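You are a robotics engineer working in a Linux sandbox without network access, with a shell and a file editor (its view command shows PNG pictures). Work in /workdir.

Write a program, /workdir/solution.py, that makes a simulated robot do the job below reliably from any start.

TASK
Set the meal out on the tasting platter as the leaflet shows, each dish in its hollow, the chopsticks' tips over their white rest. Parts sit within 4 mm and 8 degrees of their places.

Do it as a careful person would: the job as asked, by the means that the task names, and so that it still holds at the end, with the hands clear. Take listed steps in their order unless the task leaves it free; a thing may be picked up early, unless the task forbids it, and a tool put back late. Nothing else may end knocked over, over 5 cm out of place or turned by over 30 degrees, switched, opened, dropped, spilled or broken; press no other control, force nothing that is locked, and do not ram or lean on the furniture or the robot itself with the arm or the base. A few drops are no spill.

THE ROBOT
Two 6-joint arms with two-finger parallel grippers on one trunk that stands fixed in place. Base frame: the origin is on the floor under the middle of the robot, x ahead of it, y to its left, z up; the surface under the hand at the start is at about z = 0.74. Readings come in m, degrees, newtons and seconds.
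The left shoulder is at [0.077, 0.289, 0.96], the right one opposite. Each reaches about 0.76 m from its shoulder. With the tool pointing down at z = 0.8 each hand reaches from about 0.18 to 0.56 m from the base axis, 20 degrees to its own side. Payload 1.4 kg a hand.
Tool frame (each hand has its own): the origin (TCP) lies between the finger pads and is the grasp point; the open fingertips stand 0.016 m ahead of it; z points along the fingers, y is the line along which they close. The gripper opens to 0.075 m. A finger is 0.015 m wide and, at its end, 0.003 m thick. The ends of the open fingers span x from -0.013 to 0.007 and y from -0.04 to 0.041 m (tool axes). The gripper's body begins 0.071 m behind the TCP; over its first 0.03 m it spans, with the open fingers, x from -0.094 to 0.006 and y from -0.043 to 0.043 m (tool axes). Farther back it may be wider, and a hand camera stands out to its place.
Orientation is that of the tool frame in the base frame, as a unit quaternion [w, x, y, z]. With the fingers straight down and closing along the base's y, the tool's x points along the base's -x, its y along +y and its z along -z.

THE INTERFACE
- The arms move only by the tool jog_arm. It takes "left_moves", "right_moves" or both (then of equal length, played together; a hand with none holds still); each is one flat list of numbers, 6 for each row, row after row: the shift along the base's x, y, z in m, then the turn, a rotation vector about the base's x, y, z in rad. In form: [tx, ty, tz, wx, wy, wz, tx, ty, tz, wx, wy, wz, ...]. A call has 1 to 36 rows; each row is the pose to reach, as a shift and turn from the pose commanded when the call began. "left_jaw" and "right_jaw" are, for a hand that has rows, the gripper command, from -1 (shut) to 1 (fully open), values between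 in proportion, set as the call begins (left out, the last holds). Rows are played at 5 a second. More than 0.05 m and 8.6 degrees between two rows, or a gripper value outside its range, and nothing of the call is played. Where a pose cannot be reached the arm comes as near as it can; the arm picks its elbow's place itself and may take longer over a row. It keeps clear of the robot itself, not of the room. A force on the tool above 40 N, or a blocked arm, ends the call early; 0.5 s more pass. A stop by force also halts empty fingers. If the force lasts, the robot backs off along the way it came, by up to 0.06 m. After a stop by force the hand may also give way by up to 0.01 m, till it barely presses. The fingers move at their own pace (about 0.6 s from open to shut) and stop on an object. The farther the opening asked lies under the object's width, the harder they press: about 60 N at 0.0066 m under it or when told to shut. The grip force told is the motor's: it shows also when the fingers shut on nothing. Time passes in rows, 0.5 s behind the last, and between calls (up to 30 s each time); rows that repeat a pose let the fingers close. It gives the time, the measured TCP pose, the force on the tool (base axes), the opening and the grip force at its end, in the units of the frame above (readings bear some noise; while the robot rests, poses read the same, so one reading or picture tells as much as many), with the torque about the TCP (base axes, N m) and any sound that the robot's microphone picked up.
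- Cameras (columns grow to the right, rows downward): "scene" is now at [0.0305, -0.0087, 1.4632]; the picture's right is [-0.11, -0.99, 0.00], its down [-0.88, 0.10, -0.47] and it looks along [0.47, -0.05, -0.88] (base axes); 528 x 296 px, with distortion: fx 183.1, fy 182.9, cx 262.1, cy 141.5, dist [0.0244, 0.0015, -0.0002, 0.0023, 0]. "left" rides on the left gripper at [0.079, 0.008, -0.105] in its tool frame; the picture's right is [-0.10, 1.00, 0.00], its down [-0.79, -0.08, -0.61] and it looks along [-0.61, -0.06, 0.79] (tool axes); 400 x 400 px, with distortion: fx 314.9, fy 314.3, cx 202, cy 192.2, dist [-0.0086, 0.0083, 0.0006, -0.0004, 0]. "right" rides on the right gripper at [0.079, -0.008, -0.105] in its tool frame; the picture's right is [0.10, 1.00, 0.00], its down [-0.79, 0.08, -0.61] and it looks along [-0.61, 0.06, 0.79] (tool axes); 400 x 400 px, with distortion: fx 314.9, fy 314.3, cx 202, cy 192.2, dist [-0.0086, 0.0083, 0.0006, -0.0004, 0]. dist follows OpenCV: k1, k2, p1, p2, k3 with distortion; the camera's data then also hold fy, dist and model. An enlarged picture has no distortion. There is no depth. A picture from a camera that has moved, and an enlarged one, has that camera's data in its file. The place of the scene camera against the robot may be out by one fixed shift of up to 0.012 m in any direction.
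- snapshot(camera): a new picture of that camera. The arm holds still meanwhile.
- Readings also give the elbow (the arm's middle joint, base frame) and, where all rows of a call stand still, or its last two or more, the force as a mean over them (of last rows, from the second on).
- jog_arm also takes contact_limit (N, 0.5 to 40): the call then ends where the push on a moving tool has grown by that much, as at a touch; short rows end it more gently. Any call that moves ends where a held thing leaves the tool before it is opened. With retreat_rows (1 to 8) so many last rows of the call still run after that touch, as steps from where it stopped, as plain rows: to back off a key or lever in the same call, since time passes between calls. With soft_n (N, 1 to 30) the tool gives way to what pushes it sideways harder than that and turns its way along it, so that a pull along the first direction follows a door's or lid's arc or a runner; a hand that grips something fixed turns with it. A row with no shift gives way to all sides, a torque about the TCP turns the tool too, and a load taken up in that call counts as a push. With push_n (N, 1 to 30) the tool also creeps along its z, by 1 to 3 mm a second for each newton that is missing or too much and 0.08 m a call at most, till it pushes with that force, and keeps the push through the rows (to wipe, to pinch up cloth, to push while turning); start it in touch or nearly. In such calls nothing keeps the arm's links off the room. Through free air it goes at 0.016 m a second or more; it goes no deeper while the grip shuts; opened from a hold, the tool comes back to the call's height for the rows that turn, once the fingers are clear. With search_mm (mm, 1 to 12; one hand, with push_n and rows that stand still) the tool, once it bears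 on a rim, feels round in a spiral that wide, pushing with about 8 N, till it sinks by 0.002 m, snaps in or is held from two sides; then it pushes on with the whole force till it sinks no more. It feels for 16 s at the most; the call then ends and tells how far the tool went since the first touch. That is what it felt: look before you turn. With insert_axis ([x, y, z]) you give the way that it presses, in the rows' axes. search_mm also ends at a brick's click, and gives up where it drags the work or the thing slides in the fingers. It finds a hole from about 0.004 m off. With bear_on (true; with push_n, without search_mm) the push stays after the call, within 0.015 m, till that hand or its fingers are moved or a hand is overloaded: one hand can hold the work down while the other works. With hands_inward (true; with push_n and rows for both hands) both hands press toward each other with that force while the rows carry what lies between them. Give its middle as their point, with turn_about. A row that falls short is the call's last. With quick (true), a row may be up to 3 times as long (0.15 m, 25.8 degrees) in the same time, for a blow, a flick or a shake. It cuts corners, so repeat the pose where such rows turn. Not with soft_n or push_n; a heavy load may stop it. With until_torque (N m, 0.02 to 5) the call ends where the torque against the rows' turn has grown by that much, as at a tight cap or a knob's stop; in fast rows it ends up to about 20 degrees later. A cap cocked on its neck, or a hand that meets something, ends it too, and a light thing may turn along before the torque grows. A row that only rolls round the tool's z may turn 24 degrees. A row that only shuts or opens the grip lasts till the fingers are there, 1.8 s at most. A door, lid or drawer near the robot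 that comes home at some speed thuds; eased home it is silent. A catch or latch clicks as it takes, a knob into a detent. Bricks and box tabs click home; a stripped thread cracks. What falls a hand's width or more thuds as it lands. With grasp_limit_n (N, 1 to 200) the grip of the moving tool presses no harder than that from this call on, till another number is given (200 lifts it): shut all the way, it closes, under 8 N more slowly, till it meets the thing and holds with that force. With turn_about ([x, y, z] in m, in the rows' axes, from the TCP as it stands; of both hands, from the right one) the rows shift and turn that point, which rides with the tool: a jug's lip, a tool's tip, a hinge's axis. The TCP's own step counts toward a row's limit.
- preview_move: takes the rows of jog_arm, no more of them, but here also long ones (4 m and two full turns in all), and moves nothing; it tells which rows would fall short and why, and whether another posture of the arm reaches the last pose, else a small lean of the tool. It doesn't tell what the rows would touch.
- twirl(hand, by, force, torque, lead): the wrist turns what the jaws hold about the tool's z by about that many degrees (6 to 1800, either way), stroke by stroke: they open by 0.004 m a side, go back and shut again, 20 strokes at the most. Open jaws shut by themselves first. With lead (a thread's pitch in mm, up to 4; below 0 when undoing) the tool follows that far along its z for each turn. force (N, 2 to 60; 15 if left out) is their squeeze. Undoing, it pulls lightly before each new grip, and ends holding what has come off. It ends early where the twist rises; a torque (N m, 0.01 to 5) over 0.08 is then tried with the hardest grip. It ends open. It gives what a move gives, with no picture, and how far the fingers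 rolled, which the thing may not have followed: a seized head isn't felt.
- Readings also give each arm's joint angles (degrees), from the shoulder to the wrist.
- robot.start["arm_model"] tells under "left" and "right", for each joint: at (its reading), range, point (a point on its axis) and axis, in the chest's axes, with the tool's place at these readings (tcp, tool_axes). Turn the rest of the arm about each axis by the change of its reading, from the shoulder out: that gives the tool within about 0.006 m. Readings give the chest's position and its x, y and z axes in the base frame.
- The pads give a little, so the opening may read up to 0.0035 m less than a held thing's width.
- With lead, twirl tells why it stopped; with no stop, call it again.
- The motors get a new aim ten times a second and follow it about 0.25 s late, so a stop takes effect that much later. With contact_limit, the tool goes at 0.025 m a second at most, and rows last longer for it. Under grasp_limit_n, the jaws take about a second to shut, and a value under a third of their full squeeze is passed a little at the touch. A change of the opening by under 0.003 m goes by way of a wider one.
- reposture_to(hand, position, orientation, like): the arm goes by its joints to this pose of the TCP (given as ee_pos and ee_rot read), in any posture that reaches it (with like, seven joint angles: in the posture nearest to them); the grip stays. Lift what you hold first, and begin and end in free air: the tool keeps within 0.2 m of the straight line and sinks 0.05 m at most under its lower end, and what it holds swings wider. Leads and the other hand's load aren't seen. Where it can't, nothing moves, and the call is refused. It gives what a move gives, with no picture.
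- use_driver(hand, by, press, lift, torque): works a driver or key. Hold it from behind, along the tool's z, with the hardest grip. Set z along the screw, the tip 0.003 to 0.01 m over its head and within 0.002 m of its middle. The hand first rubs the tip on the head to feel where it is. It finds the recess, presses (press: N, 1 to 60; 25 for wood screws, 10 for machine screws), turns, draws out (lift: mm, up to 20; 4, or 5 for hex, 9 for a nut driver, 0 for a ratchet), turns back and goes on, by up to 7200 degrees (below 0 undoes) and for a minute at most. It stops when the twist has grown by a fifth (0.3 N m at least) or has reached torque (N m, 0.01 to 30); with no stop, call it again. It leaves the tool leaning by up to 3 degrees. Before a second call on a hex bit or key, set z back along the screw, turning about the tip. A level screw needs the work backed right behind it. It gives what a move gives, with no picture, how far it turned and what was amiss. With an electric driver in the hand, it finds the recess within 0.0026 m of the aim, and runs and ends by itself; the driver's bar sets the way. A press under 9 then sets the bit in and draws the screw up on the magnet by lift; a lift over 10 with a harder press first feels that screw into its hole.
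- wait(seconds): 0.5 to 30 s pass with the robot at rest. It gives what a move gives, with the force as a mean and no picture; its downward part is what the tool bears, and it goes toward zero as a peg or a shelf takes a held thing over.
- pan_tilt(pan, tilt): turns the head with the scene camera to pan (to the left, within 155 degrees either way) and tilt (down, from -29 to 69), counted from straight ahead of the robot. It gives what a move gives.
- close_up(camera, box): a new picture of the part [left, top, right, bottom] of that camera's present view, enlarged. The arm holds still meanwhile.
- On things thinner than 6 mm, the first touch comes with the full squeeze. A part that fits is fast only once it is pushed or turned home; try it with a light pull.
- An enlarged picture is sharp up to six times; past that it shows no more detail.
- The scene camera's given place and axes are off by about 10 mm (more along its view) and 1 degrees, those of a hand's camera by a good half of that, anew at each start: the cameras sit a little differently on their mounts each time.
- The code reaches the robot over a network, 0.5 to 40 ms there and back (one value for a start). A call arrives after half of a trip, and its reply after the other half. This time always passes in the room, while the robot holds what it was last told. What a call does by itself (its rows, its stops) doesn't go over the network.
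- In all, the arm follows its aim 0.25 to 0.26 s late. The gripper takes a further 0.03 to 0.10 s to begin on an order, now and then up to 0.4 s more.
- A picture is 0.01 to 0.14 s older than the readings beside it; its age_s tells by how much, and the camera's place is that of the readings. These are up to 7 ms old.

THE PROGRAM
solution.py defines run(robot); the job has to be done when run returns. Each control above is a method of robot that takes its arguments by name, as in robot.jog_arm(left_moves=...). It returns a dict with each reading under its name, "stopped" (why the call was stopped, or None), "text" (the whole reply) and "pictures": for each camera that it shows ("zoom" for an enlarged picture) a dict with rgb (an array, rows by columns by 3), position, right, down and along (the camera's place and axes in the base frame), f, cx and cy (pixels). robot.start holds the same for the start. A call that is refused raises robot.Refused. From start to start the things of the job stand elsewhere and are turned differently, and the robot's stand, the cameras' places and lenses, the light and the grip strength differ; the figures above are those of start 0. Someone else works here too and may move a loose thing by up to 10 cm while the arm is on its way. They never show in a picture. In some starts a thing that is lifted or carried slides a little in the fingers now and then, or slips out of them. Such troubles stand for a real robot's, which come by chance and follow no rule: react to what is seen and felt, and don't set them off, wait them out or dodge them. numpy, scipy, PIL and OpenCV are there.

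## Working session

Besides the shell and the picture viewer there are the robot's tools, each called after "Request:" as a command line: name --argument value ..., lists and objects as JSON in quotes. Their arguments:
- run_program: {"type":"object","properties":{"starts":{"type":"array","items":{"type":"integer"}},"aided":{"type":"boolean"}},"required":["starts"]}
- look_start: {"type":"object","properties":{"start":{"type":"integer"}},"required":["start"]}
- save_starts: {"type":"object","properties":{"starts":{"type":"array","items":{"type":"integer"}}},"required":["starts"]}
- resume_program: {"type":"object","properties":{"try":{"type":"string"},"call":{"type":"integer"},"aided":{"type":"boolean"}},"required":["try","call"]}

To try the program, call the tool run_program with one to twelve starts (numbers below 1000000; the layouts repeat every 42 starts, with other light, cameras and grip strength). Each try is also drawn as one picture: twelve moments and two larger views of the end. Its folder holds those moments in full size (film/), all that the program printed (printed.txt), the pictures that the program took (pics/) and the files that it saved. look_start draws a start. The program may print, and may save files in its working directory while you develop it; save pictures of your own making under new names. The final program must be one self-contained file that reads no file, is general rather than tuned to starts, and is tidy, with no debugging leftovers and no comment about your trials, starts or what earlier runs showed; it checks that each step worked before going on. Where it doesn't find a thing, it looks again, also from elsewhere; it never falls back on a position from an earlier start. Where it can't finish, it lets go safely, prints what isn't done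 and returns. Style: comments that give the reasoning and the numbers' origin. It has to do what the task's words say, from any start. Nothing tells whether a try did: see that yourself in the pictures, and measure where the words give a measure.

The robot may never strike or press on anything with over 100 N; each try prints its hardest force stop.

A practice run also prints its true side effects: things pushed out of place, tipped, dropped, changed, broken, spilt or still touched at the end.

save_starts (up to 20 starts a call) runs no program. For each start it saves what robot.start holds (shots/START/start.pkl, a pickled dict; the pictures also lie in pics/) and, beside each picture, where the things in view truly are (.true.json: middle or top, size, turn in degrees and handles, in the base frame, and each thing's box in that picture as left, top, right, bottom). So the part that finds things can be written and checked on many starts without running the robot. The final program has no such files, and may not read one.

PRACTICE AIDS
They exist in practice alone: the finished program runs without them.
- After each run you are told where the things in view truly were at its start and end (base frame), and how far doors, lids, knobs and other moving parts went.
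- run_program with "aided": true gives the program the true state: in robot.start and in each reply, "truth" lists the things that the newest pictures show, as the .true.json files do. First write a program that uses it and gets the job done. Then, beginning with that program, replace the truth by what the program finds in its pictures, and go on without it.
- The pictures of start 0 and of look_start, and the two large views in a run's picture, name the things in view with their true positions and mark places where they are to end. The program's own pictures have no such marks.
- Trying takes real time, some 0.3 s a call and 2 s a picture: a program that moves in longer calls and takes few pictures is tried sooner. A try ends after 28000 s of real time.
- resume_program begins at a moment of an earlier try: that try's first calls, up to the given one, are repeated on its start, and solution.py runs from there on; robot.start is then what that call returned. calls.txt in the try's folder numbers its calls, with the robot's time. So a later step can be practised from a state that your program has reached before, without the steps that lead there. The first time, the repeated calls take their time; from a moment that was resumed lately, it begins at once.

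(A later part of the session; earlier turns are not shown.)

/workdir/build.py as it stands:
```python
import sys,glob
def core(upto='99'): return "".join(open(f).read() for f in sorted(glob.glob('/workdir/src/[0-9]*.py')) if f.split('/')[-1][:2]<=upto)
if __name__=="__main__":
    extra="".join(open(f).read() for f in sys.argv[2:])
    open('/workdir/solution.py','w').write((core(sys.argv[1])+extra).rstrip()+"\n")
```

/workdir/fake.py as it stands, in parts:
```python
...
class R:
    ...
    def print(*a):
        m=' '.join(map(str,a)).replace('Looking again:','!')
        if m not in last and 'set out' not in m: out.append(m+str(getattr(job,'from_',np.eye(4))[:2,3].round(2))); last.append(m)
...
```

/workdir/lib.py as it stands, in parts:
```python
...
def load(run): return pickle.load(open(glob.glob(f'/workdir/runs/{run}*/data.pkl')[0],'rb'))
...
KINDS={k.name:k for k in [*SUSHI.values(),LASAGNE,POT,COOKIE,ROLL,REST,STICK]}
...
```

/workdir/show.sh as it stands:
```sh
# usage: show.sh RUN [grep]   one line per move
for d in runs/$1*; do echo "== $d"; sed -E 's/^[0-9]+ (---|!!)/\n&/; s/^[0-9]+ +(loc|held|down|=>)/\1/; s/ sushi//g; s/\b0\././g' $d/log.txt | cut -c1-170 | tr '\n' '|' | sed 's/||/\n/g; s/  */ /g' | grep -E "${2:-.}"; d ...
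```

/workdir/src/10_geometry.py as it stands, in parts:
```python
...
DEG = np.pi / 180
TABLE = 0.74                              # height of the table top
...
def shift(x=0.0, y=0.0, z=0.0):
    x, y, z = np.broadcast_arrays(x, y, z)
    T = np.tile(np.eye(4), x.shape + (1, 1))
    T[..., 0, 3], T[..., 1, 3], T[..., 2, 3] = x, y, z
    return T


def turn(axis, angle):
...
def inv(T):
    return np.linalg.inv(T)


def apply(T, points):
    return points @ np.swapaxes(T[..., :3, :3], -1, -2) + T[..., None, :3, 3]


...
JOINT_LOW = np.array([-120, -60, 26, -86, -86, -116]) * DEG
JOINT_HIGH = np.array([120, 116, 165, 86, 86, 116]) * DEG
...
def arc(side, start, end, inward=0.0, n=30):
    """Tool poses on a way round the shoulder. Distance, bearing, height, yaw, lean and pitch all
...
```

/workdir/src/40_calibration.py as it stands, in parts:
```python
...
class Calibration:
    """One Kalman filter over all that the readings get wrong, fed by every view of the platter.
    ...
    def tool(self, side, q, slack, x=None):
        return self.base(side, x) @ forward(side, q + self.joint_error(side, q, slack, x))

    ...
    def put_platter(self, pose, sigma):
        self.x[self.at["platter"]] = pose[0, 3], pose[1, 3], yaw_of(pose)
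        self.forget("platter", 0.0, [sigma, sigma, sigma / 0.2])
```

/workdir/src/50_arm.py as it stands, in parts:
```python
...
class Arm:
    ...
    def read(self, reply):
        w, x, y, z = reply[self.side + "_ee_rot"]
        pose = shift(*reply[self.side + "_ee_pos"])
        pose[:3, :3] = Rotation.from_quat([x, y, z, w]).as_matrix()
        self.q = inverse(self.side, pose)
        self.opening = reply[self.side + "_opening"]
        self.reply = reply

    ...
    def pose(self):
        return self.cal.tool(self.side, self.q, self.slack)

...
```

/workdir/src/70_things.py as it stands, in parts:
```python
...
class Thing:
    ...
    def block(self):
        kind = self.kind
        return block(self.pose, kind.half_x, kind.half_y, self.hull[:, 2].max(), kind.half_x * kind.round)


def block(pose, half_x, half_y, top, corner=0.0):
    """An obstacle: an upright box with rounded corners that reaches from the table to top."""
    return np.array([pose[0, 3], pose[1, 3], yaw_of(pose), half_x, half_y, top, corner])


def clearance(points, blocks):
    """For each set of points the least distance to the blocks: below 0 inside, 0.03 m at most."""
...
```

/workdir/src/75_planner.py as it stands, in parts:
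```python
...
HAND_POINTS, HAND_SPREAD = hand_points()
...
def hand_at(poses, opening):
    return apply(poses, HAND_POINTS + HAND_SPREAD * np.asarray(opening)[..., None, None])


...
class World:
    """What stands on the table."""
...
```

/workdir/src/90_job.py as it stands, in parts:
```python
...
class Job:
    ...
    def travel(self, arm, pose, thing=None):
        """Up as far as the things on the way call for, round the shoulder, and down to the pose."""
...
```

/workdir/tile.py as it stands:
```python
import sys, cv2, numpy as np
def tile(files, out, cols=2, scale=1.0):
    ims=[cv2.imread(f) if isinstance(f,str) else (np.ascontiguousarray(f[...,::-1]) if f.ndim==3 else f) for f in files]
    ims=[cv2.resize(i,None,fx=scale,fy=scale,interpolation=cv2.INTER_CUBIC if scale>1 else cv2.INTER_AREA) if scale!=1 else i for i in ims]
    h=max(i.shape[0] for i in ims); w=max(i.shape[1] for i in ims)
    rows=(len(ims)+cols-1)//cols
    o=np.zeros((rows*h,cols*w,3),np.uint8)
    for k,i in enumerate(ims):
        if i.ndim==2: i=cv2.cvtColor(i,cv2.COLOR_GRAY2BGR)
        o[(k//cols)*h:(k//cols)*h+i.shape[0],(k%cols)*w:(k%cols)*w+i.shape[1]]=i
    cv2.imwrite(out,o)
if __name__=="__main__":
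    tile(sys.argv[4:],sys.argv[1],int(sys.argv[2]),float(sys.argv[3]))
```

Request:
run_program --starts '[2,3,4,5,6,7,10,15]' --aided true

```text
start 2: the program ran to its end; ended at 1252 s after 620 calls; force stops 0; side effects: none; picture: runs/019_start2/film.png
truly, at the start (base frame, m): tasting platter middle [0.555, -0.003, 0.76], turned -90.0 degrees; nori sushi piece middle [0.578, 0.252, 0.752], turned 102.0 degrees; cucumber sushi piece middle [0.351, 0.428, 0.752], turned -158.0 degrees; sesame sushi piece middle [0.482, 0.239, 0.756], turned -83.0 degrees; sesame sushi piece middle [0.417, 0.243, 0.756], turned -93.0 degrees; nori sushi piece middle [0.703, 0.325, 0.752], turned -53.0 degrees; cucumber sushi piece middle [0.375, 0.344, 0.756], turned 96.0 degrees; lasagne square middle [0.478, -0.357, 0.762], turned -89.0 degrees; peanut sauce pot middle [0.568, -0.467, 0.756], turned 26.0 degrees; mint summer roll middle [0.507, -0.248, 0.762], turned 159.0 degrees; small cookie sandwich middle [0.387, -0.373, 0.757], turned 25.0 degrees; chopstick rest middle [0.346, -0.179, 0.751], turned 115.0 degrees; red chopstick middle [0.316, 0.055, 0.761], turned -85.0 degrees; red chopstick middle [0.339, 0.057, 0.761], turned -85.0 degrees; sushi tray middle [0.417, 0.288, 0.745], turned -95.0 degrees; takeaway tray middle [0.535, -0.312, 0.745], turned -92.0 degrees
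truly, at the end (base frame, m): tasting platter middle [0.555, -0.003, 0.76], turned -90.0 degrees; nori sushi piece middle [0.531, 0.133, 0.771], turned 87.0 degrees; cucumber sushi piece middle [0.532, 0.079, 0.771], turned -113.0 degrees; sesame sushi piece middle [0.534, -0.03, 0.771], turned -113.0 degrees; sesame sushi piece middle [0.532, 0.024, 0.771], turned -124.0 degrees; nori sushi piece middle [0.535, -0.084, 0.771], turned -98.0 degrees; cucumber sushi piece middle [0.535, -0.138, 0.771], turned -10.0 degrees; lasagne square middle [0.621, 0.123, 0.777], turned -1.0 degrees; peanut sauce pot middle [0.62, 0.044, 0.774], turned 70.0 degrees; mint summer roll middle [0.62, -0.038, 0.777], turned -84.0 degrees; small cookie sandwich middle [0.623, -0.136, 0.776], turned 55.0 degrees; chopstick rest middle [0.469, 0.036, 0.77], turned 90.0 degrees; red chopstick middle [0.457, -0.001, 0.78], turned -90.0 degrees; red chopstick middle [0.482, -0.002, 0.78], turned -90.0 degrees; sushi tray middle [0.417, 0.288, 0.745], turned -95.0 degrees
The meal is set out.

start 3: the program ran to its end; ended at 1099 s after 549 calls; force stops 0; side effects: none; picture: runs/019_start3/film.png
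truly, at the start (base frame, m): tasting platter middle [0.489, -0.007, 0.76], turned -93.0 degrees; nori sushi piece middle [0.447, 0.479, 0.752], turned -106.0 degrees; cucumber sushi piece middle [0.291, 0.432, 0.752], turned 8.0 degrees; sesame sushi piece middle [0.537, 0.439, 0.752], turned -179.0 degrees; sesame sushi piece middle [0.366, 0.31, 0.756], turned -27.0 degrees; nori sushi piece middle [0.613, 0.292, 0.752], turned 6.0 degrees; cucumber sushi piece middle [0.65, 0.395, 0.752], turned -53.0 degrees; lasagne square middle [0.359, -0.449, 0.758], turned 99.0 degrees; peanut sauce pot middle [0.471, -0.488, 0.756], turned 150.0 degrees; mint summer roll middle [0.603, -0.267, 0.759], turned 131.0 degrees; small cookie sandwich middle [0.474, -0.343, 0.761], turned 177.0 degrees; chopstick rest middle [0.32, -0.103, 0.751], turned -27.0 degrees; red chopstick middle [0.292, 0.077, 0.761], turned -94.0 degrees; red chopstick middle [0.316, 0.076, 0.761], turned -94.0 degrees; takeaway tray middle [0.448, -0.322, 0.745], turned -91.0 degrees; sushi tray middle [0.435, 0.298, 0.745], turned -88.0 degrees
truly, at the end (base frame, m): tasting platter middle [0.489, -0.007, 0.76], turned -93.0 degrees; nori sushi piece middle [0.474, 0.13, 0.771], turned -154.0 degrees; cucumber sushi piece middle [0.471, 0.076, 0.771], turned -70.0 degrees; sesame sushi piece middle [0.466, -0.032, 0.771], turned -62.0 degrees; sesame sushi piece middle [0.469, 0.022, 0.771], turned -135.0 degrees; nori sushi piece middle [0.463, -0.086, 0.771], turned -41.0 degrees; cucumber sushi piece middle [0.461, -0.141, 0.771], turned -116.0 degrees; lasagne square middle [0.562, 0.115, 0.777], turned 176.0 degrees; peanut sauce pot middle [0.557, 0.038, 0.774], turned -152.0 degrees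; mint summer roll middle [0.554, -0.047, 0.777], turned -94.0 degrees; small cookie sandwich middle [0.547, -0.143, 0.776], turned -51.0 degrees; chopstick rest middle [0.405, 0.039, 0.77], turned 87.0 degrees; red chopstick middle [0.392, 0.0, 0.78], turned -93.0 degrees; red chopstick middle [0.416, -0.002, 0.78], turned -93.0 degrees; sushi tray middle [0.435, 0.298, 0.745], turned -88.0 degrees; takeaway tray middle [0.448, -0.323, 0.745], turned -91.0 degrees
The meal is set out.

start 4: the program ran to its end; ended at 1116 s after 569 calls; force stops 0; side effects: none; picture: runs/019_start4/film.png
truly, at the start (base frame, m): tasting platter middle [0.518, -0.097, 0.76], turned -90.0 degrees; nori sushi piece middle [0.709, 0.258, 0.752], turned -175.0 degrees; cucumber sushi piece middle [0.436, 0.152, 0.756], turned -53.0 degrees; sesame sushi piece middle [0.615, 0.357, 0.752], turned -137.0 degrees; sesame sushi piece middle [0.529, 0.234, 0.756], turned -130.0 degrees; nori sushi piece middle [0.719, 0.099, 0.752], turned 47.0 degrees; cucumber sushi piece middle [0.309, 0.16, 0.752], turned -111.0 degrees; lasagne square middle [0.365, -0.369, 0.758], turned 128.0 degrees; peanut sauce pot middle [0.408, -0.554, 0.756], turned 177.0 degrees; mint summer roll middle [0.521, -0.357, 0.762], turned 81.0 degrees; small cookie sandwich middle [0.61, -0.592, 0.757], turned -149.0 degrees; chopstick rest middle [0.334, -0.513, 0.751], turned 4.0 degrees; red chopstick middle [0.304, -0.155, 0.761], turned -76.0 degrees; red chopstick middle [0.328, -0.149, 0.761], turned -76.0 degrees; chopstick holder middle [0.32, -0.166, 0.751], turned -76.0 degrees; sushi tray middle [0.5, 0.21, 0.745], turned -90.0 degrees
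truly, at the end (base frame, m): tasting platter middle [0.518, -0.097, 0.76], turned -90.0 degrees; nori sushi piece middle [0.497, 0.038, 0.771], turned 155.0 degrees; cucumber sushi piece middle [0.497, -0.016, 0.771], turned -84.0 degrees; sesame sushi piece middle [0.497, -0.069, 0.771], turned 162.0 degrees; sesame sushi piece middle [0.497, -0.124, 0.771], turned -175.0 degrees; nori sushi piece middle [0.496, -0.178, 0.771], turned 16.0 degrees; cucumber sushi piece middle [0.495, -0.231, 0.771], turned -113.0 degrees; lasagne square middle [0.585, 0.027, 0.777], turned 178.0 degrees; peanut sauce pot middle [0.584, -0.048, 0.774], turned -114.0 degrees; mint summer roll middle [0.584, -0.134, 0.777], turned 90.0 degrees; small cookie sandwich middle [0.584, -0.23, 0.776], turned -105.0 degrees; chopstick rest middle [0.432, -0.056, 0.77], turned 90.0 degrees; red chopstick middle [0.419, -0.096, 0.78], turned -90.0 degrees; red chopstick middle [0.443, -0.096, 0.78], turned -90.0 degrees; chopstick holder middle [0.32, -0.166, 0.751], turned -76.0 degrees
The meal is set out.

start 5: the program ran to its end; ended at 998 s after 514 calls; force stops 0; side effects: none; picture: runs/019_start5/film.png
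truly, at the start (base frame, m): tasting platter middle [0.501, 0.004, 0.76], turned -91.0 degrees; cucumber sushi piece middle [0.44, 0.43, 0.752], turned 73.0 degrees; sesame sushi piece middle [0.599, 0.234, 0.752], turned 20.0 degrees; sesame sushi piece middle [0.367, 0.41, 0.752], turned 177.0 degrees; cucumber sushi piece middle [0.294, 0.226, 0.752], turned 81.0 degrees; lasagne square middle [0.271, -0.4, 0.758], turned 60.0 degrees; peanut sauce pot middle [0.531, -0.349, 0.76], turned -166.0 degrees; mint summer roll middle [0.685, -0.265, 0.758], turned -125.0 degrees; small cookie sandwich middle [0.262, -0.23, 0.757], turned -16.0 degrees; chopstick rest middle [0.257, -0.09, 0.751], turned 160.0 degrees; red chopstick middle [0.277, 0.062, 0.761], turned -69.0 degrees; red chopstick middle [0.299, 0.07, 0.761], turned -69.0 degrees; chopstick holder middle [0.294, 0.052, 0.751], turned -69.0 degrees; sushi tray middle [0.45, 0.31, 0.745], turned -90.0 degrees; takeaway tray middle [0.45, -0.325, 0.745], turned -90.0 degrees
truly, at the end (base frame, m): tasting platter middle [0.501, 0.004, 0.76], turned -91.0 degrees; nori sushi piece middle [0.477, -0.077, 0.771], turned 10.0 degrees; cucumber sushi piece middle [0.48, 0.085, 0.771], turned 11.0 degrees; sesame sushi piece middle [0.478, -0.022, 0.771], turned -11.0 degrees; sesame sushi piece middle [0.481, 0.03, 0.771], turned 55.0 degrees; nori sushi piece middle [0.481, 0.139, 0.771], turned -88.0 degrees; cucumber sushi piece middle [0.478, -0.13, 0.771], turned 65.0 degrees; lasagne square middle [0.568, 0.128, 0.777], turned 87.0 degrees; peanut sauce pot middle [0.567, 0.05, 0.774], turned -118.0 degrees; mint summer roll middle [0.567, -0.034, 0.777], turned -91.0 degrees; small cookie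 sandwich middle [0.565, -0.131, 0.776], turned -63.0 degrees; chopstick rest middle [0.415, 0.046, 0.77], turned 89.0 degrees; red chopstick middle [0.403, 0.006, 0.78], turned -91.0 degrees; red chopstick middle [0.428, 0.006, 0.78], turned -91.0 degrees; sushi tray middle [0.45, 0.31, 0.745], turned -90.0 degrees; takeaway tray middle [0.45, -0.325, 0.745], turned -90.0 degrees
The meal is set out.

start 6: the program ran to its end; ended at 1434 s after 707 calls; force stops 0; side effects: none; picture: runs/019_start6/film.png
truly, at the start (base frame, m): tasting platter middle [0.429, -0.051, 0.76], turned -93.0 degrees; nori sushi piece middle [0.227, 0.191, 0.752], turned -120.0 degrees; cucumber sushi piece middle [0.271, 0.387, 0.752], turned 137.0 degrees; sesame sushi piece middle [0.456, 0.388, 0.752], turned -85.0 degrees; sesame sushi piece middle [0.379, 0.19, 0.756], turned -5.0 degrees; cucumber sushi piece middle [0.456, 0.248, 0.756], turned 17.0 degrees; lasagne square middle [0.553, -0.416, 0.758], turned 34.0 degrees; peanut sauce pot middle [0.433, -0.444, 0.76], turned 73.0 degrees; mint summer roll middle [0.421, -0.335, 0.762], turned 72.0 degrees; small cookie sandwich middle [0.65, -0.291, 0.757], turned 165.0 degrees; chopstick rest middle [0.216, -0.441, 0.751], turned 168.0 degrees; red chopstick middle [0.23, 0.042, 0.761], turned -96.0 degrees; red chopstick middle [0.254, 0.04, 0.761], turned -96.0 degrees; takeaway tray middle [0.4, -0.375, 0.745], turned -90.0 degrees; chopstick holder middle [0.24, 0.026, 0.751], turned -96.0 degrees; sushi tray middle [0.407, 0.24, 0.745], turned -92.0 degrees
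truly, at the end (base frame, m): tasting platter middle [0.429, -0.051, 0.76], turned -93.0 degrees; nori sushi piece middle [0.413, 0.086, 0.771], turned 178.0 degrees; cucumber sushi piece middle [0.4, -0.184, 0.771], turned -15.0 degrees; sesame sushi piece middle [0.408, -0.022, 0.771], turned 166.0 degrees; sesame sushi piece middle [0.405, -0.077, 0.771], turned -52.0 degrees; nori sushi piece middle [0.402, -0.13, 0.771], turned 164.0 degrees; cucumber sushi piece middle [0.41, 0.031, 0.771], turned -1.0 degrees; lasagne square middle [0.499, 0.07, 0.777], turned 86.0 degrees; peanut sauce pot middle [0.497, -0.005, 0.774], turned 130.0 degrees; mint summer roll middle [0.492, -0.09, 0.777], turned 87.0 degrees; small cookie sandwich middle [0.489, -0.187, 0.776], turned 178.0 degrees; chopstick rest middle [0.345, -0.006, 0.77], turned -93.0 degrees; red chopstick middle [0.356, -0.046, 0.78], turned -93.0 degrees; red chopstick middle [0.33, -0.046, 0.78], turned -93.0 degrees; sushi tray middle [0.407, 0.24, 0.745], turned -92.0 degrees; takeaway tray middle [0.398, -0.375, 0.745], turned -90.0 degrees
The meal is set out.

start 7: the program ran to its end; ended at 1585 s after 729 calls; force stops 0; side effects: none; picture: runs/019_start7/film.png
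truly, at the start (base frame, m): tasting platter middle [0.512, -0.106, 0.76], turned -90.0 degrees; nori sushi piece middle [0.459, 0.174, 0.756], turned 130.0 degrees; cucumber sushi piece middle [0.427, 0.343, 0.752], turned 68.0 degrees; sesame sushi piece middle [0.498, 0.372, 0.752], turned 37.0 degrees; sesame sushi piece middle [0.328, 0.152, 0.752], turned -111.0 degrees; nori sushi piece middle [0.339, 0.303, 0.752], turned 131.0 degrees; cucumber sushi piece middle [0.744, 0.231, 0.752], turned -87.0 degrees; lasagne square middle [0.354, -0.474, 0.762], turned -97.0 degrees; mint summer roll middle [0.487, -0.406, 0.762], turned -10.0 degrees; small cookie sandwich middle [0.387, -0.399, 0.761], turned -8.0 degrees; chopstick rest middle [0.331, -0.244, 0.751], turned -113.0 degrees; red chopstick middle [0.299, -0.071, 0.761], turned -85.0 degrees; red chopstick middle [0.322, -0.069, 0.761], turned -85.0 degrees; chopstick holder middle [0.312, -0.085, 0.751], turned -85.0 degrees; sushi tray middle [0.5, 0.21, 0.745], turned -90.0 degrees; takeaway tray middle [0.433, -0.442, 0.745], turned -100.0 degrees
truly, at the end (base frame, m): tasting platter middle [0.512, -0.106, 0.76], turned -90.0 degrees; nori sushi piece middle [0.492, -0.187, 0.771], turned 100.0 degrees; cucumber sushi piece middle [0.49, -0.026, 0.771], turned 24.0 degrees; sesame sushi piece middle [0.491, -0.134, 0.771], turned -38.0 degrees; sesame sushi piece middle [0.489, -0.079, 0.771], turned -125.0 degrees; nori sushi piece middle [0.488, 0.029, 0.771], turned 102.0 degrees; cucumber sushi piece middle [0.489, -0.241, 0.771], turned -114.0 degrees; lasagne square middle [0.576, 0.018, 0.777], turned -91.0 degrees; peanut sauce pot middle [0.554, -0.073, 0.787], turned -61.0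 degrees; mint summer roll middle [0.579, -0.141, 0.777], turned -90.0 degrees; small cookie sandwich middle [0.578, -0.24, 0.776], turned -97.0 degrees; chopstick rest middle [0.425, -0.067, 0.77], turned -90.0 degrees; red chopstick middle [0.414, -0.107, 0.78], turned -90.0 degrees; red chopstick middle [0.438, -0.106, 0.78], turned -90.0 degrees; takeaway tray middle [0.433, -0.442, 0.745], turned -100.0 degrees; sushi tray middle [0.5, 0.21, 0.745], turned -90.0 degrees
Not done: sauce pot

start 10: the program ran to its end; ended at 947 s after 478 calls; force stops 0; side effects: none; picture: runs/019_start10/film.png
truly, at the start (base frame, m): tasting platter middle [0.447, -0.06, 0.76], turned -88.0 degrees; nori sushi piece middle [0.491, 0.263, 0.756], turned -96.0 degrees; cucumber sushi piece middle [0.556, 0.244, 0.752], turned -64.0 degrees; sesame sushi piece middle [0.226, 0.265, 0.752], turned 173.0 degrees; sesame sushi piece middle [0.394, 0.298, 0.756], turned -107.0 degrees; nori sushi piece middle [0.523, 0.378, 0.752], turned 146.0 degrees; cucumber sushi piece middle [0.418, 0.402, 0.752], turned -117.0 degrees; lasagne square middle [0.429, -0.407, 0.762], turned -2.0 degrees; peanut sauce pot middle [0.429, -0.315, 0.76], turned 159.0 degrees; mint summer roll middle [0.505, -0.549, 0.758], turned -125.0 degrees; small cookie sandwich middle [0.577, -0.369, 0.757], turned -125.0 degrees; chopstick rest middle [0.272, -0.052, 0.751], turned 122.0 degrees; red chopstick middle [0.223, 0.097, 0.761], turned -98.0 degrees; red chopstick middle [0.247, 0.094, 0.761], turned -98.0 degrees; sushi tray middle [0.4, 0.26, 0.745], turned -90.0 degrees; chopstick holder middle [0.233, 0.081, 0.751], turned -98.0 degrees
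truly, at the end (base frame, m): tasting platter middle [0.447, -0.06, 0.76], turned -88.0 degrees; nori sushi piece middle [0.421, 0.075, 0.771], turned -124.0 degrees; cucumber sushi piece middle [0.428, -0.196, 0.771], turned -108.0 degrees; sesame sushi piece middle [0.425, -0.088, 0.771], turned 39.0 degrees; sesame sushi piece middle [0.425, -0.032, 0.771], turned -151.0 degrees; nori sushi piece middle [0.427, -0.141, 0.771], turned 72.0 degrees; cucumber sushi piece middle [0.422, 0.021, 0.771], turned -175.0 degrees; lasagne square middle [0.509, 0.066, 0.777], turned 1.0 degrees; peanut sauce pot middle [0.512, -0.01, 0.774], turned -170.0 degrees; mint summer roll middle [0.515, -0.095, 0.777], turned -88.0 degrees; small cookie sandwich middle [0.517, -0.192, 0.776], turned -94.0 degrees; chopstick rest middle [0.36, -0.023, 0.77], turned 91.0 degrees; red chopstick middle [0.374, -0.062, 0.78], turned -88.0 degrees; red chopstick middle [0.349, -0.062, 0.78], turned -88.0 degrees; sushi tray middle [0.4, 0.26, 0.745], turned -90.0 degrees; takeaway tray middle [0.4, -0.375, 0.745], turned -90.0 degrees
The meal is set out.

start 15: the program ran to its end; ended at 1226 s after 612 calls; force stops 0; side effects: none; picture: runs/019_start15/film.png
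truly, at the start (base frame, m): tasting platter middle [0.46, -0.065, 0.76], turned 94.0 degrees; nori sushi piece middle [0.533, 0.252, 0.756], turned 151.0 degrees; cucumber sushi piece middle [0.644, 0.193, 0.752], turned 98.0 degrees; sesame sushi piece middle [0.609, 0.293, 0.752], turned 172.0 degrees; sesame sushi piece middle [0.286, 0.32, 0.752], turned -173.0 degrees; nori sushi piece middle [0.45, 0.296, 0.756], turned 98.0 degrees; cucumber sushi piece middle [0.474, 0.408, 0.752], turned 96.0 degrees; lasagne square middle [0.386, -0.361, 0.762], turned 133.0 degrees; peanut sauce pot middle [0.314, -0.478, 0.756], turned 60.0 degrees; mint summer roll middle [0.536, -0.391, 0.762], turned -100.0 degrees; small cookie sandwich middle [0.501, -0.546, 0.757], turned 82.0 degrees; chopstick rest middle [0.262, -0.303, 0.751], turned 120.0 degrees; red chopstick middle [0.256, -0.053, 0.761], turned -88.0 degrees; red chopstick middle [0.28, -0.052, 0.761], turned -88.0 degrees; chopstick holder middle [0.269, -0.068, 0.751], turned -88.0 degrees; takeaway tray middle [0.45, -0.375, 0.745], turned -90.0 degrees
truly, at the end (base frame, m): tasting platter middle [0.46, -0.065, 0.76], turned 94.0 degrees; nori sushi piece middle [0.49, -0.199, 0.771], turned 35.0 degrees; cucumber sushi piece middle [0.489, -0.146, 0.771], turned 72.0 degrees; sesame sushi piece middle [0.481, -0.037, 0.771], turned 131.0 degrees; sesame sushi piece middle [0.484, -0.09, 0.771], turned 70.0 degrees; nori sushi piece middle [0.476, 0.017, 0.771], turned 132.0 degrees; cucumber sushi piece middle [0.473, 0.07, 0.771], turned 69.0 degrees; lasagne square middle [0.401, -0.195, 0.777], turned -177.0 degrees; peanut sauce pot middle [0.396, -0.118, 0.774], turned 124.0 degrees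; mint summer roll middle [0.392, -0.032, 0.777], turned 92.0 degrees; small cookie sandwich middle [0.385, 0.061, 0.776], turned 161.0 degrees; chopstick rest middle [0.548, -0.1, 0.77], turned 94.0 degrees; red chopstick middle [0.534, -0.062, 0.78], turned 94.0 degrees; red chopstick middle [0.558, -0.06, 0.78], turned 94.0 degrees; sushi tray middle [0.45, 0.26, 0.745], turned -90.0 degrees; takeaway tray middle [0.45, -0.375, 0.745], turned -90.0 degrees
The meal is set out.
```

```bash
cd /workdir; OMP_NUM_THREADS=1 python3 sc.py 019
```

```text
019_start2 OK   chops 2.7 nori  2.2 cucum 1.7 turn 6 tilt 0 | moves 19 relay 1 round 0 astray 0
      summer 211   => seen [-1.5 3.1 -0.0] 3d true [-0.0 4.1 0.0] tilt 0
      chopstick 477   => seen [-2.6 4.0 -0.1] 0d true [-2.5 3.1 0.0] tilt 0
      chopstick 507   => seen [-1.3 4.7 -0.0] 0d true [-0.5 3.1 0.0] tilt 0
      chopstick 562   => seen [-0.4 5.5 -0.0] 0d true [0.5 4.0 0.0] tilt 0
      chopstick 594   => seen [-0.7 3.8 -0.0] 0d true [-0.5 3.0 0.0] tilt 0
019_start3 OK   white 1.8 chops 1.8 nori  1.7 turn 1 tilt 0 | moves 18 relay 1 round 0 astray 0
      summer 193   => seen [-2.5 0.2 -0.0] 2d true [-0.1 0.4 0.0] tilt 0
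      summer 221   => seen [-1.4 -0.4 -0.0] 1d true [0.9 -0.6 0.0] tilt 0
      254 !! Looking again: the nori sushi is not where it was
019_start4 OK   sauce 1.7 chops 1.6 chops 1.6 turn 2 tilt 0 | moves 18 relay 1 round 0 astray 0
      summer 175   => seen [-2.2 -0.1 -0.0] 1d true [0.3 -0.3 0.0] tilt 0
      chopstick 489   => seen [-0.7 3.9 -0.1] 1d true [-0.5 3.1 0.0] tilt 0
019_start5 OK   sesam 1.8 white 1.4 nori  1.3 turn 2 tilt 0 | moves 15 relay 1 round 0 astray 0
      summer 217   => seen [2.0 2.2 -0.0] 1d true [3.8 1.5 0.0] tilt 0
019_start6 OK   nori  1.8 lasag 1.8 nori  1.7 turn 1 tilt 0 | moves 25 relay 2 round 0 astray 0
      summer 153   => seen [2.3 -1.7 -0.0] 1d true [-0.5 -1.3 0.0] tilt 0
      summer 178   => seen [0.8 -2.7 -0.0] 0d true [-2.5 -2.3 0.0] tilt 0
      306 !! Looking again: the nori sushi is not where it was
      333 !! Looking again: the left hand has no free way
      495 !! Looking again: the white rest is not where it was
      510 !! Looking again: the white rest is not where it was
      chopstick 615   => seen [-0.3 3.0 -0.1] 0d true [-0.6 3.1 0.0] tilt 0
      619 !! Looking again: the summer roll is not where it was
      657 !! Looking again: the summer roll is not where it was
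      670 !! Looking again: the summer roll is not where it was
019_start7 FAIL sauce 30.8 cucum 2.3 cooki 2.0 turn 1 tilt 75 | moves 24 relay 0 round 33 astray 0
      lasagne 116   => seen [-4.7 1.5 -0.0] 0d true [-5.8 1.0 3.0] tilt 6
      337 !! Looking again: the fingers do not get down beside the cucumber sushi
      383 survey summer [-2.1 0.8 -0.0] 0 MISSING sauce pot
      445 !! Looking again: the sauce pot is not where it was
      454 survey MISSING sauce pot
      514 survey summer [-2.1 0.8 -0.0] 0 MISSING sauce pot
      576 !! Looking again: the sauce pot is not where it was
      585 survey summer [-2.1 0.8 -0.0] 0 MISSING sauce pot
      616 !! Looking again: the sauce pot is not where it was
      629 !! Looking again: the sauce pot is not where it was
      642 !! Looking again: the sauce pot is not where it was
      655 !! Looking again: the sauce pot is not where it was
      668 !! Looking again: the sauce pot is not where it was
      729 !! Not done: sauce pot
019_start10 OK   sesam 1.8 cucum 1.6 nori  1.5 turn 1 tilt 0 | moves 15 relay 0 round 0 astray 0
      summer 170   => seen [-4.0 -1.5 -0.0] 2d true [-1.8 -1.4 0.0] tilt 0
      summer 230   => seen [-1.6 -0.8 -0.0] 0d true [1.2 -0.4 0.0] tilt 0
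019_start15 OK   cucum 3.0 cooki 2.4 lasag 1.9 turn 2 tilt 0 | moves 20 relay 1 round 0 astray 0
      summer 170   => seen [3.0 -1.0 0.0] 5d true [0.2 -0.7 0.0] tilt 0
      summer 199   => seen [2.6 1.1 -0.0] 7d true [-0.8 1.3 0.0] tilt 0
      summer 227   => seen [-3.8 3.2 0.0] 6d true [-0.8 3.3 0.0] tilt 0
      summer 256   => seen [2.8 1.7 0.0] 6d true [0.2 2.3 0.0] tilt 0
      cucumber 394   => seen [1.7 -0.7 0.0] 0d true [2.2 -1.9 -0.5] tilt 0
      summer 503   => seen [3.4 1.9 -0.0] 6d true [0.2 2.2 0.0] tilt 0
      summer 531   => seen [3.3 2.1 0.0] 5d true [0.2 2.2 0.0] tilt 0
      chopstick 612   => seen [-1.6 -1.4 -0.1] 0d true [0.7 -1.3 0.0] tilt 0
```

```bash
cd /workdir; bash show.sh 019_start7 | cut -c1-520 | sed -n '1,16p'
```

```text
== runs/019_start7
|59 --- sauce pot [61.6 -35.6] 1.32 right tilt 28|loc .90 [.6 2.2 -.1]|loc .91 [1.7 1.5 -.4]|held .89 .95 d [-.5 .2 -.0] e [2.0 1.8 -.5] 1 |held .76 .85 d [-.3 .1 -.3] e [-1.0 .6 -.7] 0 |down [-.5 -.7 -.7] F 2.40 tilt 28|=> seen [-1.3 -.1 .0] 0d true [-.5 -.4 -.5] tilt 0
87 --- lasagne [35.2 -47.0] 2.65 right tilt 35|loc .96 [3.7 1.6 -1.3]|loc .87 [4.6 1.4 -1.6]|held .81 .85 d [-.3 .4 -1.0] e [3.4 1.7 -1.4] 0 |held .72 .88 d [-5.1 -.7 3.5] e [7.1 -.2 -1.3] 0 SLID|down [1.1 .2 1.8] F .50 tilt 34|116 survey lasagn [1.0 .5 -3.0] 6|=> seen [-4.7 1.5 -.0] 0d true [-5.8 1.0 3.0] tilt 6
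116 --- lasagne [56.7 2.4] 1.40 left tilt 28|loc .75 [1.4 .7 -2.8]|loc .81 [1.9 .3 -2.2]|held .74 .85 d [-2.1 .2 .4] e [3.4 .5 -2.5] 6 SLID|held .84 .84 d [.0 .0 .2] e [3.1 .7 -2.3] 4 |held .85 .85 d [-.0 .1 .1] e [2.9 -.0 -1.8] 3 |held .88 .86 d [-.1 .1 .1] e [2.7 .5 -1.9] 4 |down [.9 .3 -.6] F 1.70 tilt 27|=> seen [-.4 -.0 -.0] 1d true [-.8 -.0 .0] tilt 0
150 --- cookie [38.3 -39.4] .52 right tilt 0|loc .96 [.6 1.5 .9]|loc .89 [1.3 1.6 .1]|held .90 .92 d [-.6 .2 -.2] e [1.9 .5 .0] 0 |held .92 .92 d [-.6 .1 -.3] e [1.1 2.0 .7] 0 |down [-.3 -1.0 .4] F 2.70 tilt 0|=> seen [-.9 -.9 .0] 0d true [-1.3 -2.0 .0] tilt 0
176 --- summer roll [48.4 -40.3] .98 right tilt 6|loc .92 [1.7 1.7 -.5]|loc .84 [2.1 1.9 -.6]|held .72 .76 d [-.2 .5 -.1] e [2.5 1.8 -.5] 0 |held .72 .75 d [-.0 .6 -.1] e [.7 .3 -.8] 0 |held .74 .75 d [-.0 .9 -.4] e [.4 1.0 -.9] 0 |held .78 .76 d [-.0 .9 -.4] e [1.0 .3 -.4] 1 |down [-.6 -.4 -.4] F 2.10 tilt 6|=> seen [-2.8 .2 -.0] 1d true [-1.4 -.6 .0] tilt 0
209 --- summer roll [57.1 -13.8] 1.62 right tilt 16|loc .97 [.8 .3 -.6]|loc .94 [.8 .0 -.4]|held .84 .82 d [-1.4 1.1 -1.1] e [1.0 -.3 .2] 1 |held .80 .84 d [-1.5 1.3 -.9] e [1.3 .6 -.2] 2 |held .78 .83 d [-1.4 1.2 -1.0] e [.5 .5 -.7] 1 |down [1.2 .3 -.2] F .40 tilt 17|=> seen [-1.2 1.2 -.0] 0d true [.7 .5 .0] tilt 0
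237 --- nori [33.3 30.5] .21 left tilt 10|loc .93 [-.9 -.7 .4]|loc .93 [-.5 -.2 .7]|held .96 .96 d [-.5 -.2 -.2] e [-.9 -1.4 .7] 1 |held .96 .98 d [-.4 -.2 -.2] e [-.7 -.1 -.4] 0 |held .96 .98 d [-.4 -.2 -.2] e [-.5 .2 .1] 1 |down [-1.3 1.4 -.2] F 3.20 tilt 10|=> seen [-1.0 1.1 .0] 0d true [-1.0 .7 -.5] tilt 0
266 --- nori [45.4 17.7] 2.09 right tilt 35|loc .98 [-1.7 -3.0 -.5]|loc .98 [-1.3 -1.8 -.3]|held .98 .98 d [.2 .1 -.0] e [-1.4 -1.5 -1.0] 0 |held .98 1.00 d [.2 .1 -.0] e [-1.0 -.3 -.2] 0 |held .98 1.00 d [.2 .1 -.0] e [-.1 .1 .2] 0 |down [.4 .3 .2] F 3.40 tilt 36|=> seen [1.2 1.1 .0] 0d true [.9 -.1 -.5] tilt 0
296 --- cucumber [42.1 34.5] .71 left tilt 20|loc .98 [-.4 -.4 1.3]|loc .95 [-1.4 .3 .6]|held .98 1.00 d [-.2 .0 -.1] e [-2.2 .3 -.4] 0 |held .98 .98 d [-.1 .1 -.1] e [-1.0 .7 .5] 1 |held .98 1.00 d [-.0 .0 -.2] e [-1.6 1.0 .2] 0 |down [-.8 .9 .3] F 2.10 tilt 20|=> seen [-.7 -1.2 .0] 0d true [.5 -.5 -.5] tilt 0
326 --- cucumber [73.7 23.5] 3.87 left tilt 48|loc .97 [-4.3 1.6 -.5]|loc .95 [-3.1 .8 -1.2]|336 back_off open 53.40 [72.6 23.6 75.8]
337 !! Looking again: the fingers do not get down beside the cucumber
346 --- cucumber [73.7 23.5] 5.02 left tilt 51|loc 1.00 [-4.3 2.6 -.1]|loc .97 [-2.4 2.1 -.6]|held .55 .98 d [-2.1 -.2 3.0] e [.5 1.1 -1.3] 0 SLID|held .69 .84 d [.9 .2 -.3] e [-1.9 2.1 -1.4] 1 SLID|held .88 .93 d [-.5 .1 .0] e [-1.1 2.8 -.9] 1 |held .93 .98 d [-.5 .2 .1] e [-1.2 2.7 -1.7] 2 |down [.0 .1 1.4] F 3.90 tilt 53|383 survey summer [-2.1 .8 -.0] 0 MISSING sauce pot|=> seen [-1.3 -.1 .0] 0d true [-2.7 -.3 -.5] tilt 0|385 round|388 round|391 round|393 round|396 round|399 round|402 round|405 round|408 round|
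414 --- sesame [32.3 15.4] .72 right tilt 20|loc .82 [.2 -2.2 -.1]|loc .76 [.9 -1.8 -.2]|held .91 .91 d [.1 -.1 -.3] e [1.0 -2.4 -.9] 1 |held .98 .98 d [.0 -.0 -.2] e [.1 .7 -.7] 1 |down [-.3 .1 -.4] F 2.80 tilt 21|441 survey summer [-2.0 .8 -.0] 0 sauce [-1.8 3.6 -8.5] 75|=> seen [-.9 .8 .0] 0d true [-1.0 .3 -.5] tilt 0
441 --- sauce pot [54.7 -6.6] 1.52 right tilt 28|loc .31 [-1.8 3.6 -8.5]|444 back_off open 70.80 [51.9 -5.1 85.6]
445 !! Looking again: the sauce pot is not where it was|454 survey MISSING sauce pot|456 round|459 round|462 round|464 round|467 round|470 round|473 round|476 round|479 round|482 round|485 round
```

View /workdir/runs/019_start7/film.png

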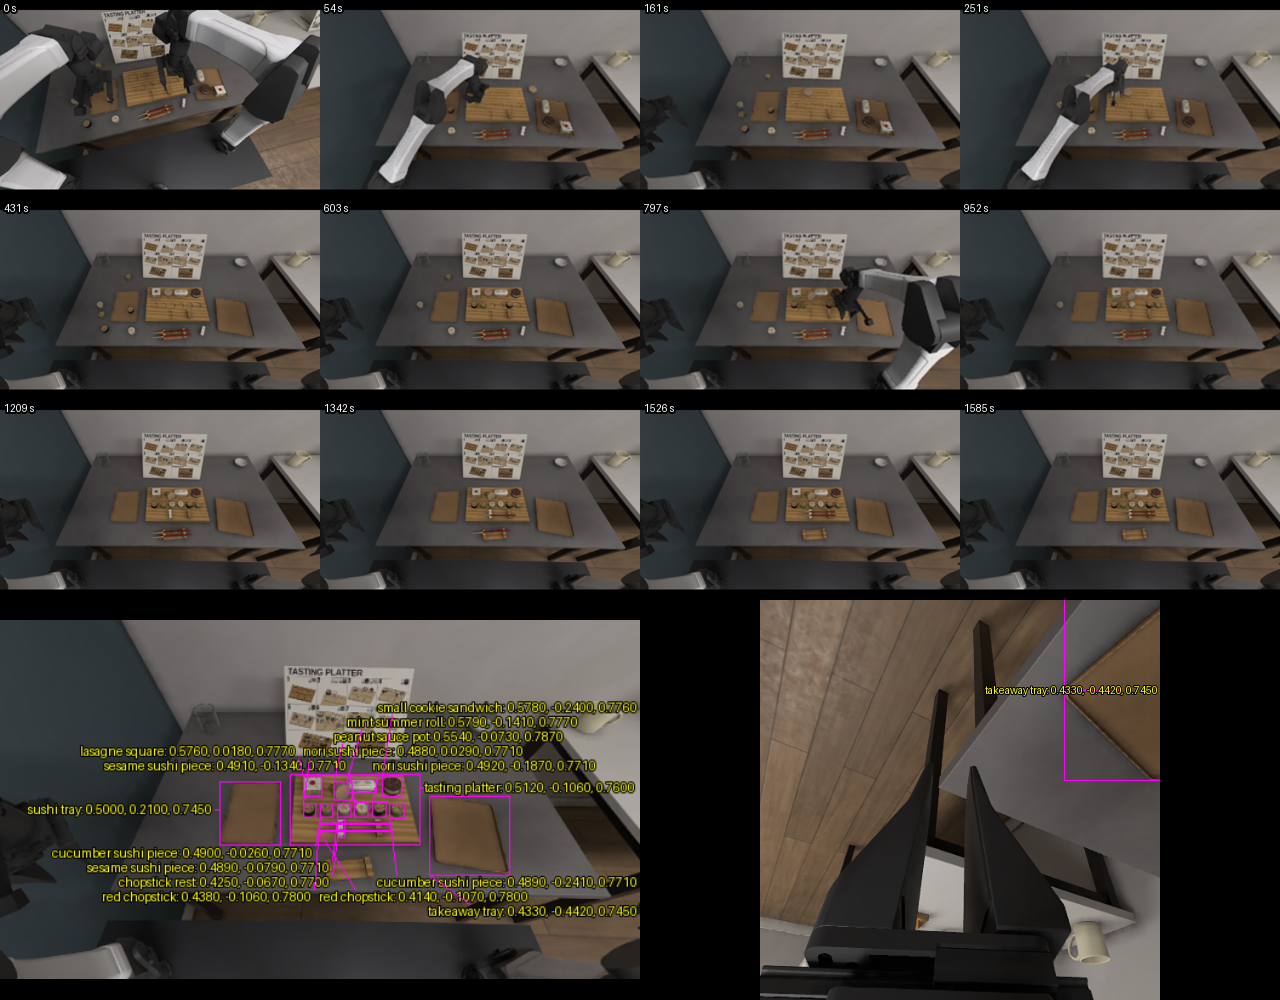

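```bash
cd /workdir; cat > t.py <<'EOF'
from lib import *
D=load('019_start7')
ims=[]
for d in D:
    if 340<=d['call']<=384:
        p=[t for t in d['truth'] if 'peanut' in t['name']]
        s=''
        if d['tool'] is not None:
            T=d['tool']; y,l,pp=Rotation.from_matrix((T@turn('y',np.pi))[:3,:3]).as_euler('ZXY'); s=(T[:3,3].round(3),np.round([y/DEG,-pp/DEG,l/DEG]))
            blocks=[Thing(KINDS[n],P).block for n,P in d['things'] if 'pot' in n]
            s=(*s,'room %.1f'%(1e3*clearance(hand_at(T,d['opening']),blocks)))
            if d['tag']=='held': ims.append(np.uint8(np.clip(d['data']['rgb']*1.5,0,255)))
        print(d['call'],d['tag'],p and (p[0]['centre'],p[0]['tilt']),*s)
tile(ims,'my/a.png',4)
EOF
OMP_NUM_THREADS=1 python3 t.py; sed -n '352,376p' runs/019_start7/calls.txt | cut -c1-150; ls runs/019_start7/film
```

```text
346 pano ([0.577, -0.058, 0.774], 0)
346 close ([0.577, -0.058, 0.774], 0)
349 locate ([0.577, -0.058, 0.774], 0) [0.7  0.26 0.82] [-30.  51.  -0.] room 30.0
352 locate ([0.577, -0.058, 0.774], 0) [0.73 0.24 0.79] [-30.  51.  -0.] room 30.0
357 held ([0.577, -0.058, 0.774], 0) [0.73 0.24 0.79] [-30.  51.  -0.] room 30.0
361 held ([0.554, -0.073, 0.787], 75) [ 0.48 -0.23  0.8 ] [-59.  49.  -0.] room 30.0
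364 held ([0.554, -0.073, 0.787], 75) [ 0.48 -0.23  0.8 ] [-60.  53.  -0.] room 30.0
369 held ([0.554, -0.073, 0.787], 75) [ 0.48 -0.23  0.8 ] [-59.  53.   0.] room 30.0
383 pano ([0.554, -0.073, 0.787], 75)
383 close ([0.554, -0.073, 0.787], 75)
352 668.6 s snapshot
353 670.6 s jog_arm
354 671.8 s jog_arm
355 673.7 s jog_arm
356 675.4 s jog_arm
357 675.4 s snapshot
358 679.1 s jog_arm
359 684.4 s jog_arm
360 686.1 s jog_arm
361 686.1 s snapshot
362 688.8 s jog_arm
363 689.9 s jog_arm
364 689.9 s snapshot
365 692.1 s jog_arm
366 694.1 s jog_arm
367 695.8 s jog_arm
368 697.3 s jog_arm
369 697.3 s snapshot
370 699.7 s jog_arm
371 701.4 s jog_arm
372 702.5 s jog_arm
373 703.8 s jog_arm
374 706.0 s jog_arm
375 712.0 s jog_arm
376 712.0 s close_up
00_0s.png
01_54s.png
02_161s.png
03_251s.png
04_431s.png
05_603s.png
06_797s.png
07_952s.png
08_1209s.png
09_1342s.png
10_1526s.png
11_1585s.png
```

```bash
cd /workdir; ls runs/019_start7; cat > t.py <<'EOF'
from lib import *
exec(open('src/90_job.py').read())
D=load('019_start7')
a=[d for d in D if d['call']==357][0]; b=[d for d in D if d['call']==361][0]
cal=Calibration(); cal.put_platter(a['platter'],1e-3); w=World(cal); w.things=[Thing(KINDS[n],P) for n,P in a['things']]
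me=min(w.things,key=lambda t:np.linalg.norm(t.pose[:3,3]-a['tool'][:3,3]))
L=shift(a['platter'][0,3]+.175,a['platter'][1,3]); w.fixtures=[block(L@shift(.1),.1,.21,TABLE+.08),block(L@shift(.115),.085,.21,TABLE+.3)]
class A:
    side='left'; pose=a['tool']; opening=a['opening']; slack=np.zeros(6)
    def miss(s,p): return s.pose[:3,3]-p[:3,3]
    def joints(s,p): return np.clip(cal.joints('left',p,s.slack),JOINT_LOW-DEG,JOINT_HIGH+DEG)
    def line(s,p,*x): print('line',p[:3,3]); s.pose=p
    def swing(s,p,sp,inw):
        print('swing',p[:3,3],inw); P=arc('left',s.pose,p,inw); q=s.joints(P); T=cal.tool('left',q,s.slack)
        for i in range(0,30,2):
            pts=np.r_[HAND_POINTS+HAND_SPREAD*s.opening,apply(inv(j.hold),me.kind.hull)]
            print(T[i,:3,3].round(3),(q[i]/DEG).round(0),'%.1f'%(1e3*clearance(apply(T[i],pts),w.blocks(me))))
class J(Job):
    def __init__(s): s.cal=cal; s.world=w; s.hold=inv(me.pose)@a['tool']
j=J(); j.travel(A(),b['tool'],me)
print([(t.kind.name,t.pose[:3,3].round(3)) for t in w.things])
print([(t['name'],t['centre']) for t in b['truth']])
EOF
OMP_NUM_THREADS=1 python3 t.py
```

```text
calls.txt
data.pkl
film
film.png
log.txt
pics
printed.txt
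solution.py
line [0.73 0.24 0.86]
swing [ 0.48 -0.23  0.86] 0.08
[0.7  0.24 0.79] [-1. 79. 25. 40. 23. 19.] 12.4
[0.71 0.2  0.86] [-4. 65. 42. 25. 22. 18.] 30.0
[0.69 0.17 0.86] [-7. 59. 55. 19. 21. 18.] 30.0
[0.67 0.14 0.86] [-11.  54.  64.  14.  20.  17.] 15.2
[0.65 0.11 0.86] [-14.  50.  70.  11.  19.  16.] 15.2
[0.62 0.08 0.86] [-17.  48.  75.   9.  18.  15.] 30.0
[0.6  0.06 0.86] [-21.  46.  78.   7.  17.  14.] 30.0
[0.59 0.03 0.86] [-24.  45.  80.   6.  16.  13.] 30.0
[ 0.57 -0.    0.86] [-28.  45.  80.   6.  15.  12.] 30.0
[ 0.56 -0.03  0.86] [-31.  46.  78.   7.  14.  11.] 30.0
[ 0.55 -0.07  0.86] [-35.  48.  75.   8.  13.  10.] 30.0
[ 0.53 -0.1   0.86] [-38.  50.  70.  10.  11.   9.] 30.0
[ 0.52 -0.13  0.86] [-42.  54.  64.  13.  10.   8.] 30.0
[ 0.51 -0.17  0.86] [-45.  58.  55.  17.   9.   7.] 30.0
[ 0.49 -0.21  0.86] [-48.  64.  43.  22.   8.   6.] 30.0
line [ 0.48 -0.23  0.8 ]
[('lasagne', array([0.57, 0.02, 0.76])), ('cookie', array([ 0.57, -0.23,  0.76])), ('summer roll', array([ 0.57, -0.14,  0.76])), ('nori sushi', array([0.48, 0.03, 0.76])), ('nori sushi', array([ 0.49, -0.18,  0.76])), ('cucumber sushi', array([0.74, 0.23, 0.76])), ('cucumber sushi', array([ 0.48, -0.02,  0.76])), ('sesame sushi', array([0.49, 0.37, 0.74])), ('sesame sushi', array([0.32, 0.15, 0.74])), ('sauce pot', array([ 0.57, -0.05,  0.76])), ('chopstick', array([ 0.32, -0.07,  0.76])), ('chopstick', array([ 0.29, -0.07,  0.76])), ('white rest', array([ 0.33, -0.24,  0.74]))]
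[('tasting platter', [0.512, -0.106, 0.76]), ('nori sushi piece', [0.492, -0.187, 0.771]), ('cucumber sushi piece', [0.49, -0.026, 0.771]), ('sesame sushi piece', [0.498, 0.372, 0.752]), ('sesame sushi piece', [0.328, 0.152, 0.752]), ('nori sushi piece', [0.488, 0.029, 0.771]), ('cucumber sushi piece', [0.491, -0.238, 0.782]), ('lasagne square', [0.576, 0.018, 0.777]), ('peanut sauce pot', [0.554, -0.073, 0.787]), ('mint summer roll', [0.579, -0.141, 0.777]), ('small cookie sandwich', [0.578, -0.24, 0.776]), ('chopstick rest', [0.331, -0.244, 0.751]), ('red chopstick', [0.299, -0.071, 0.761]), ('red chopstick', [0.322, -0.069, 0.761]), ('takeaway tray', [0.433, -0.442, 0.745]), ('chopstick holder', [0.312, -0.085, 0.751])]
```

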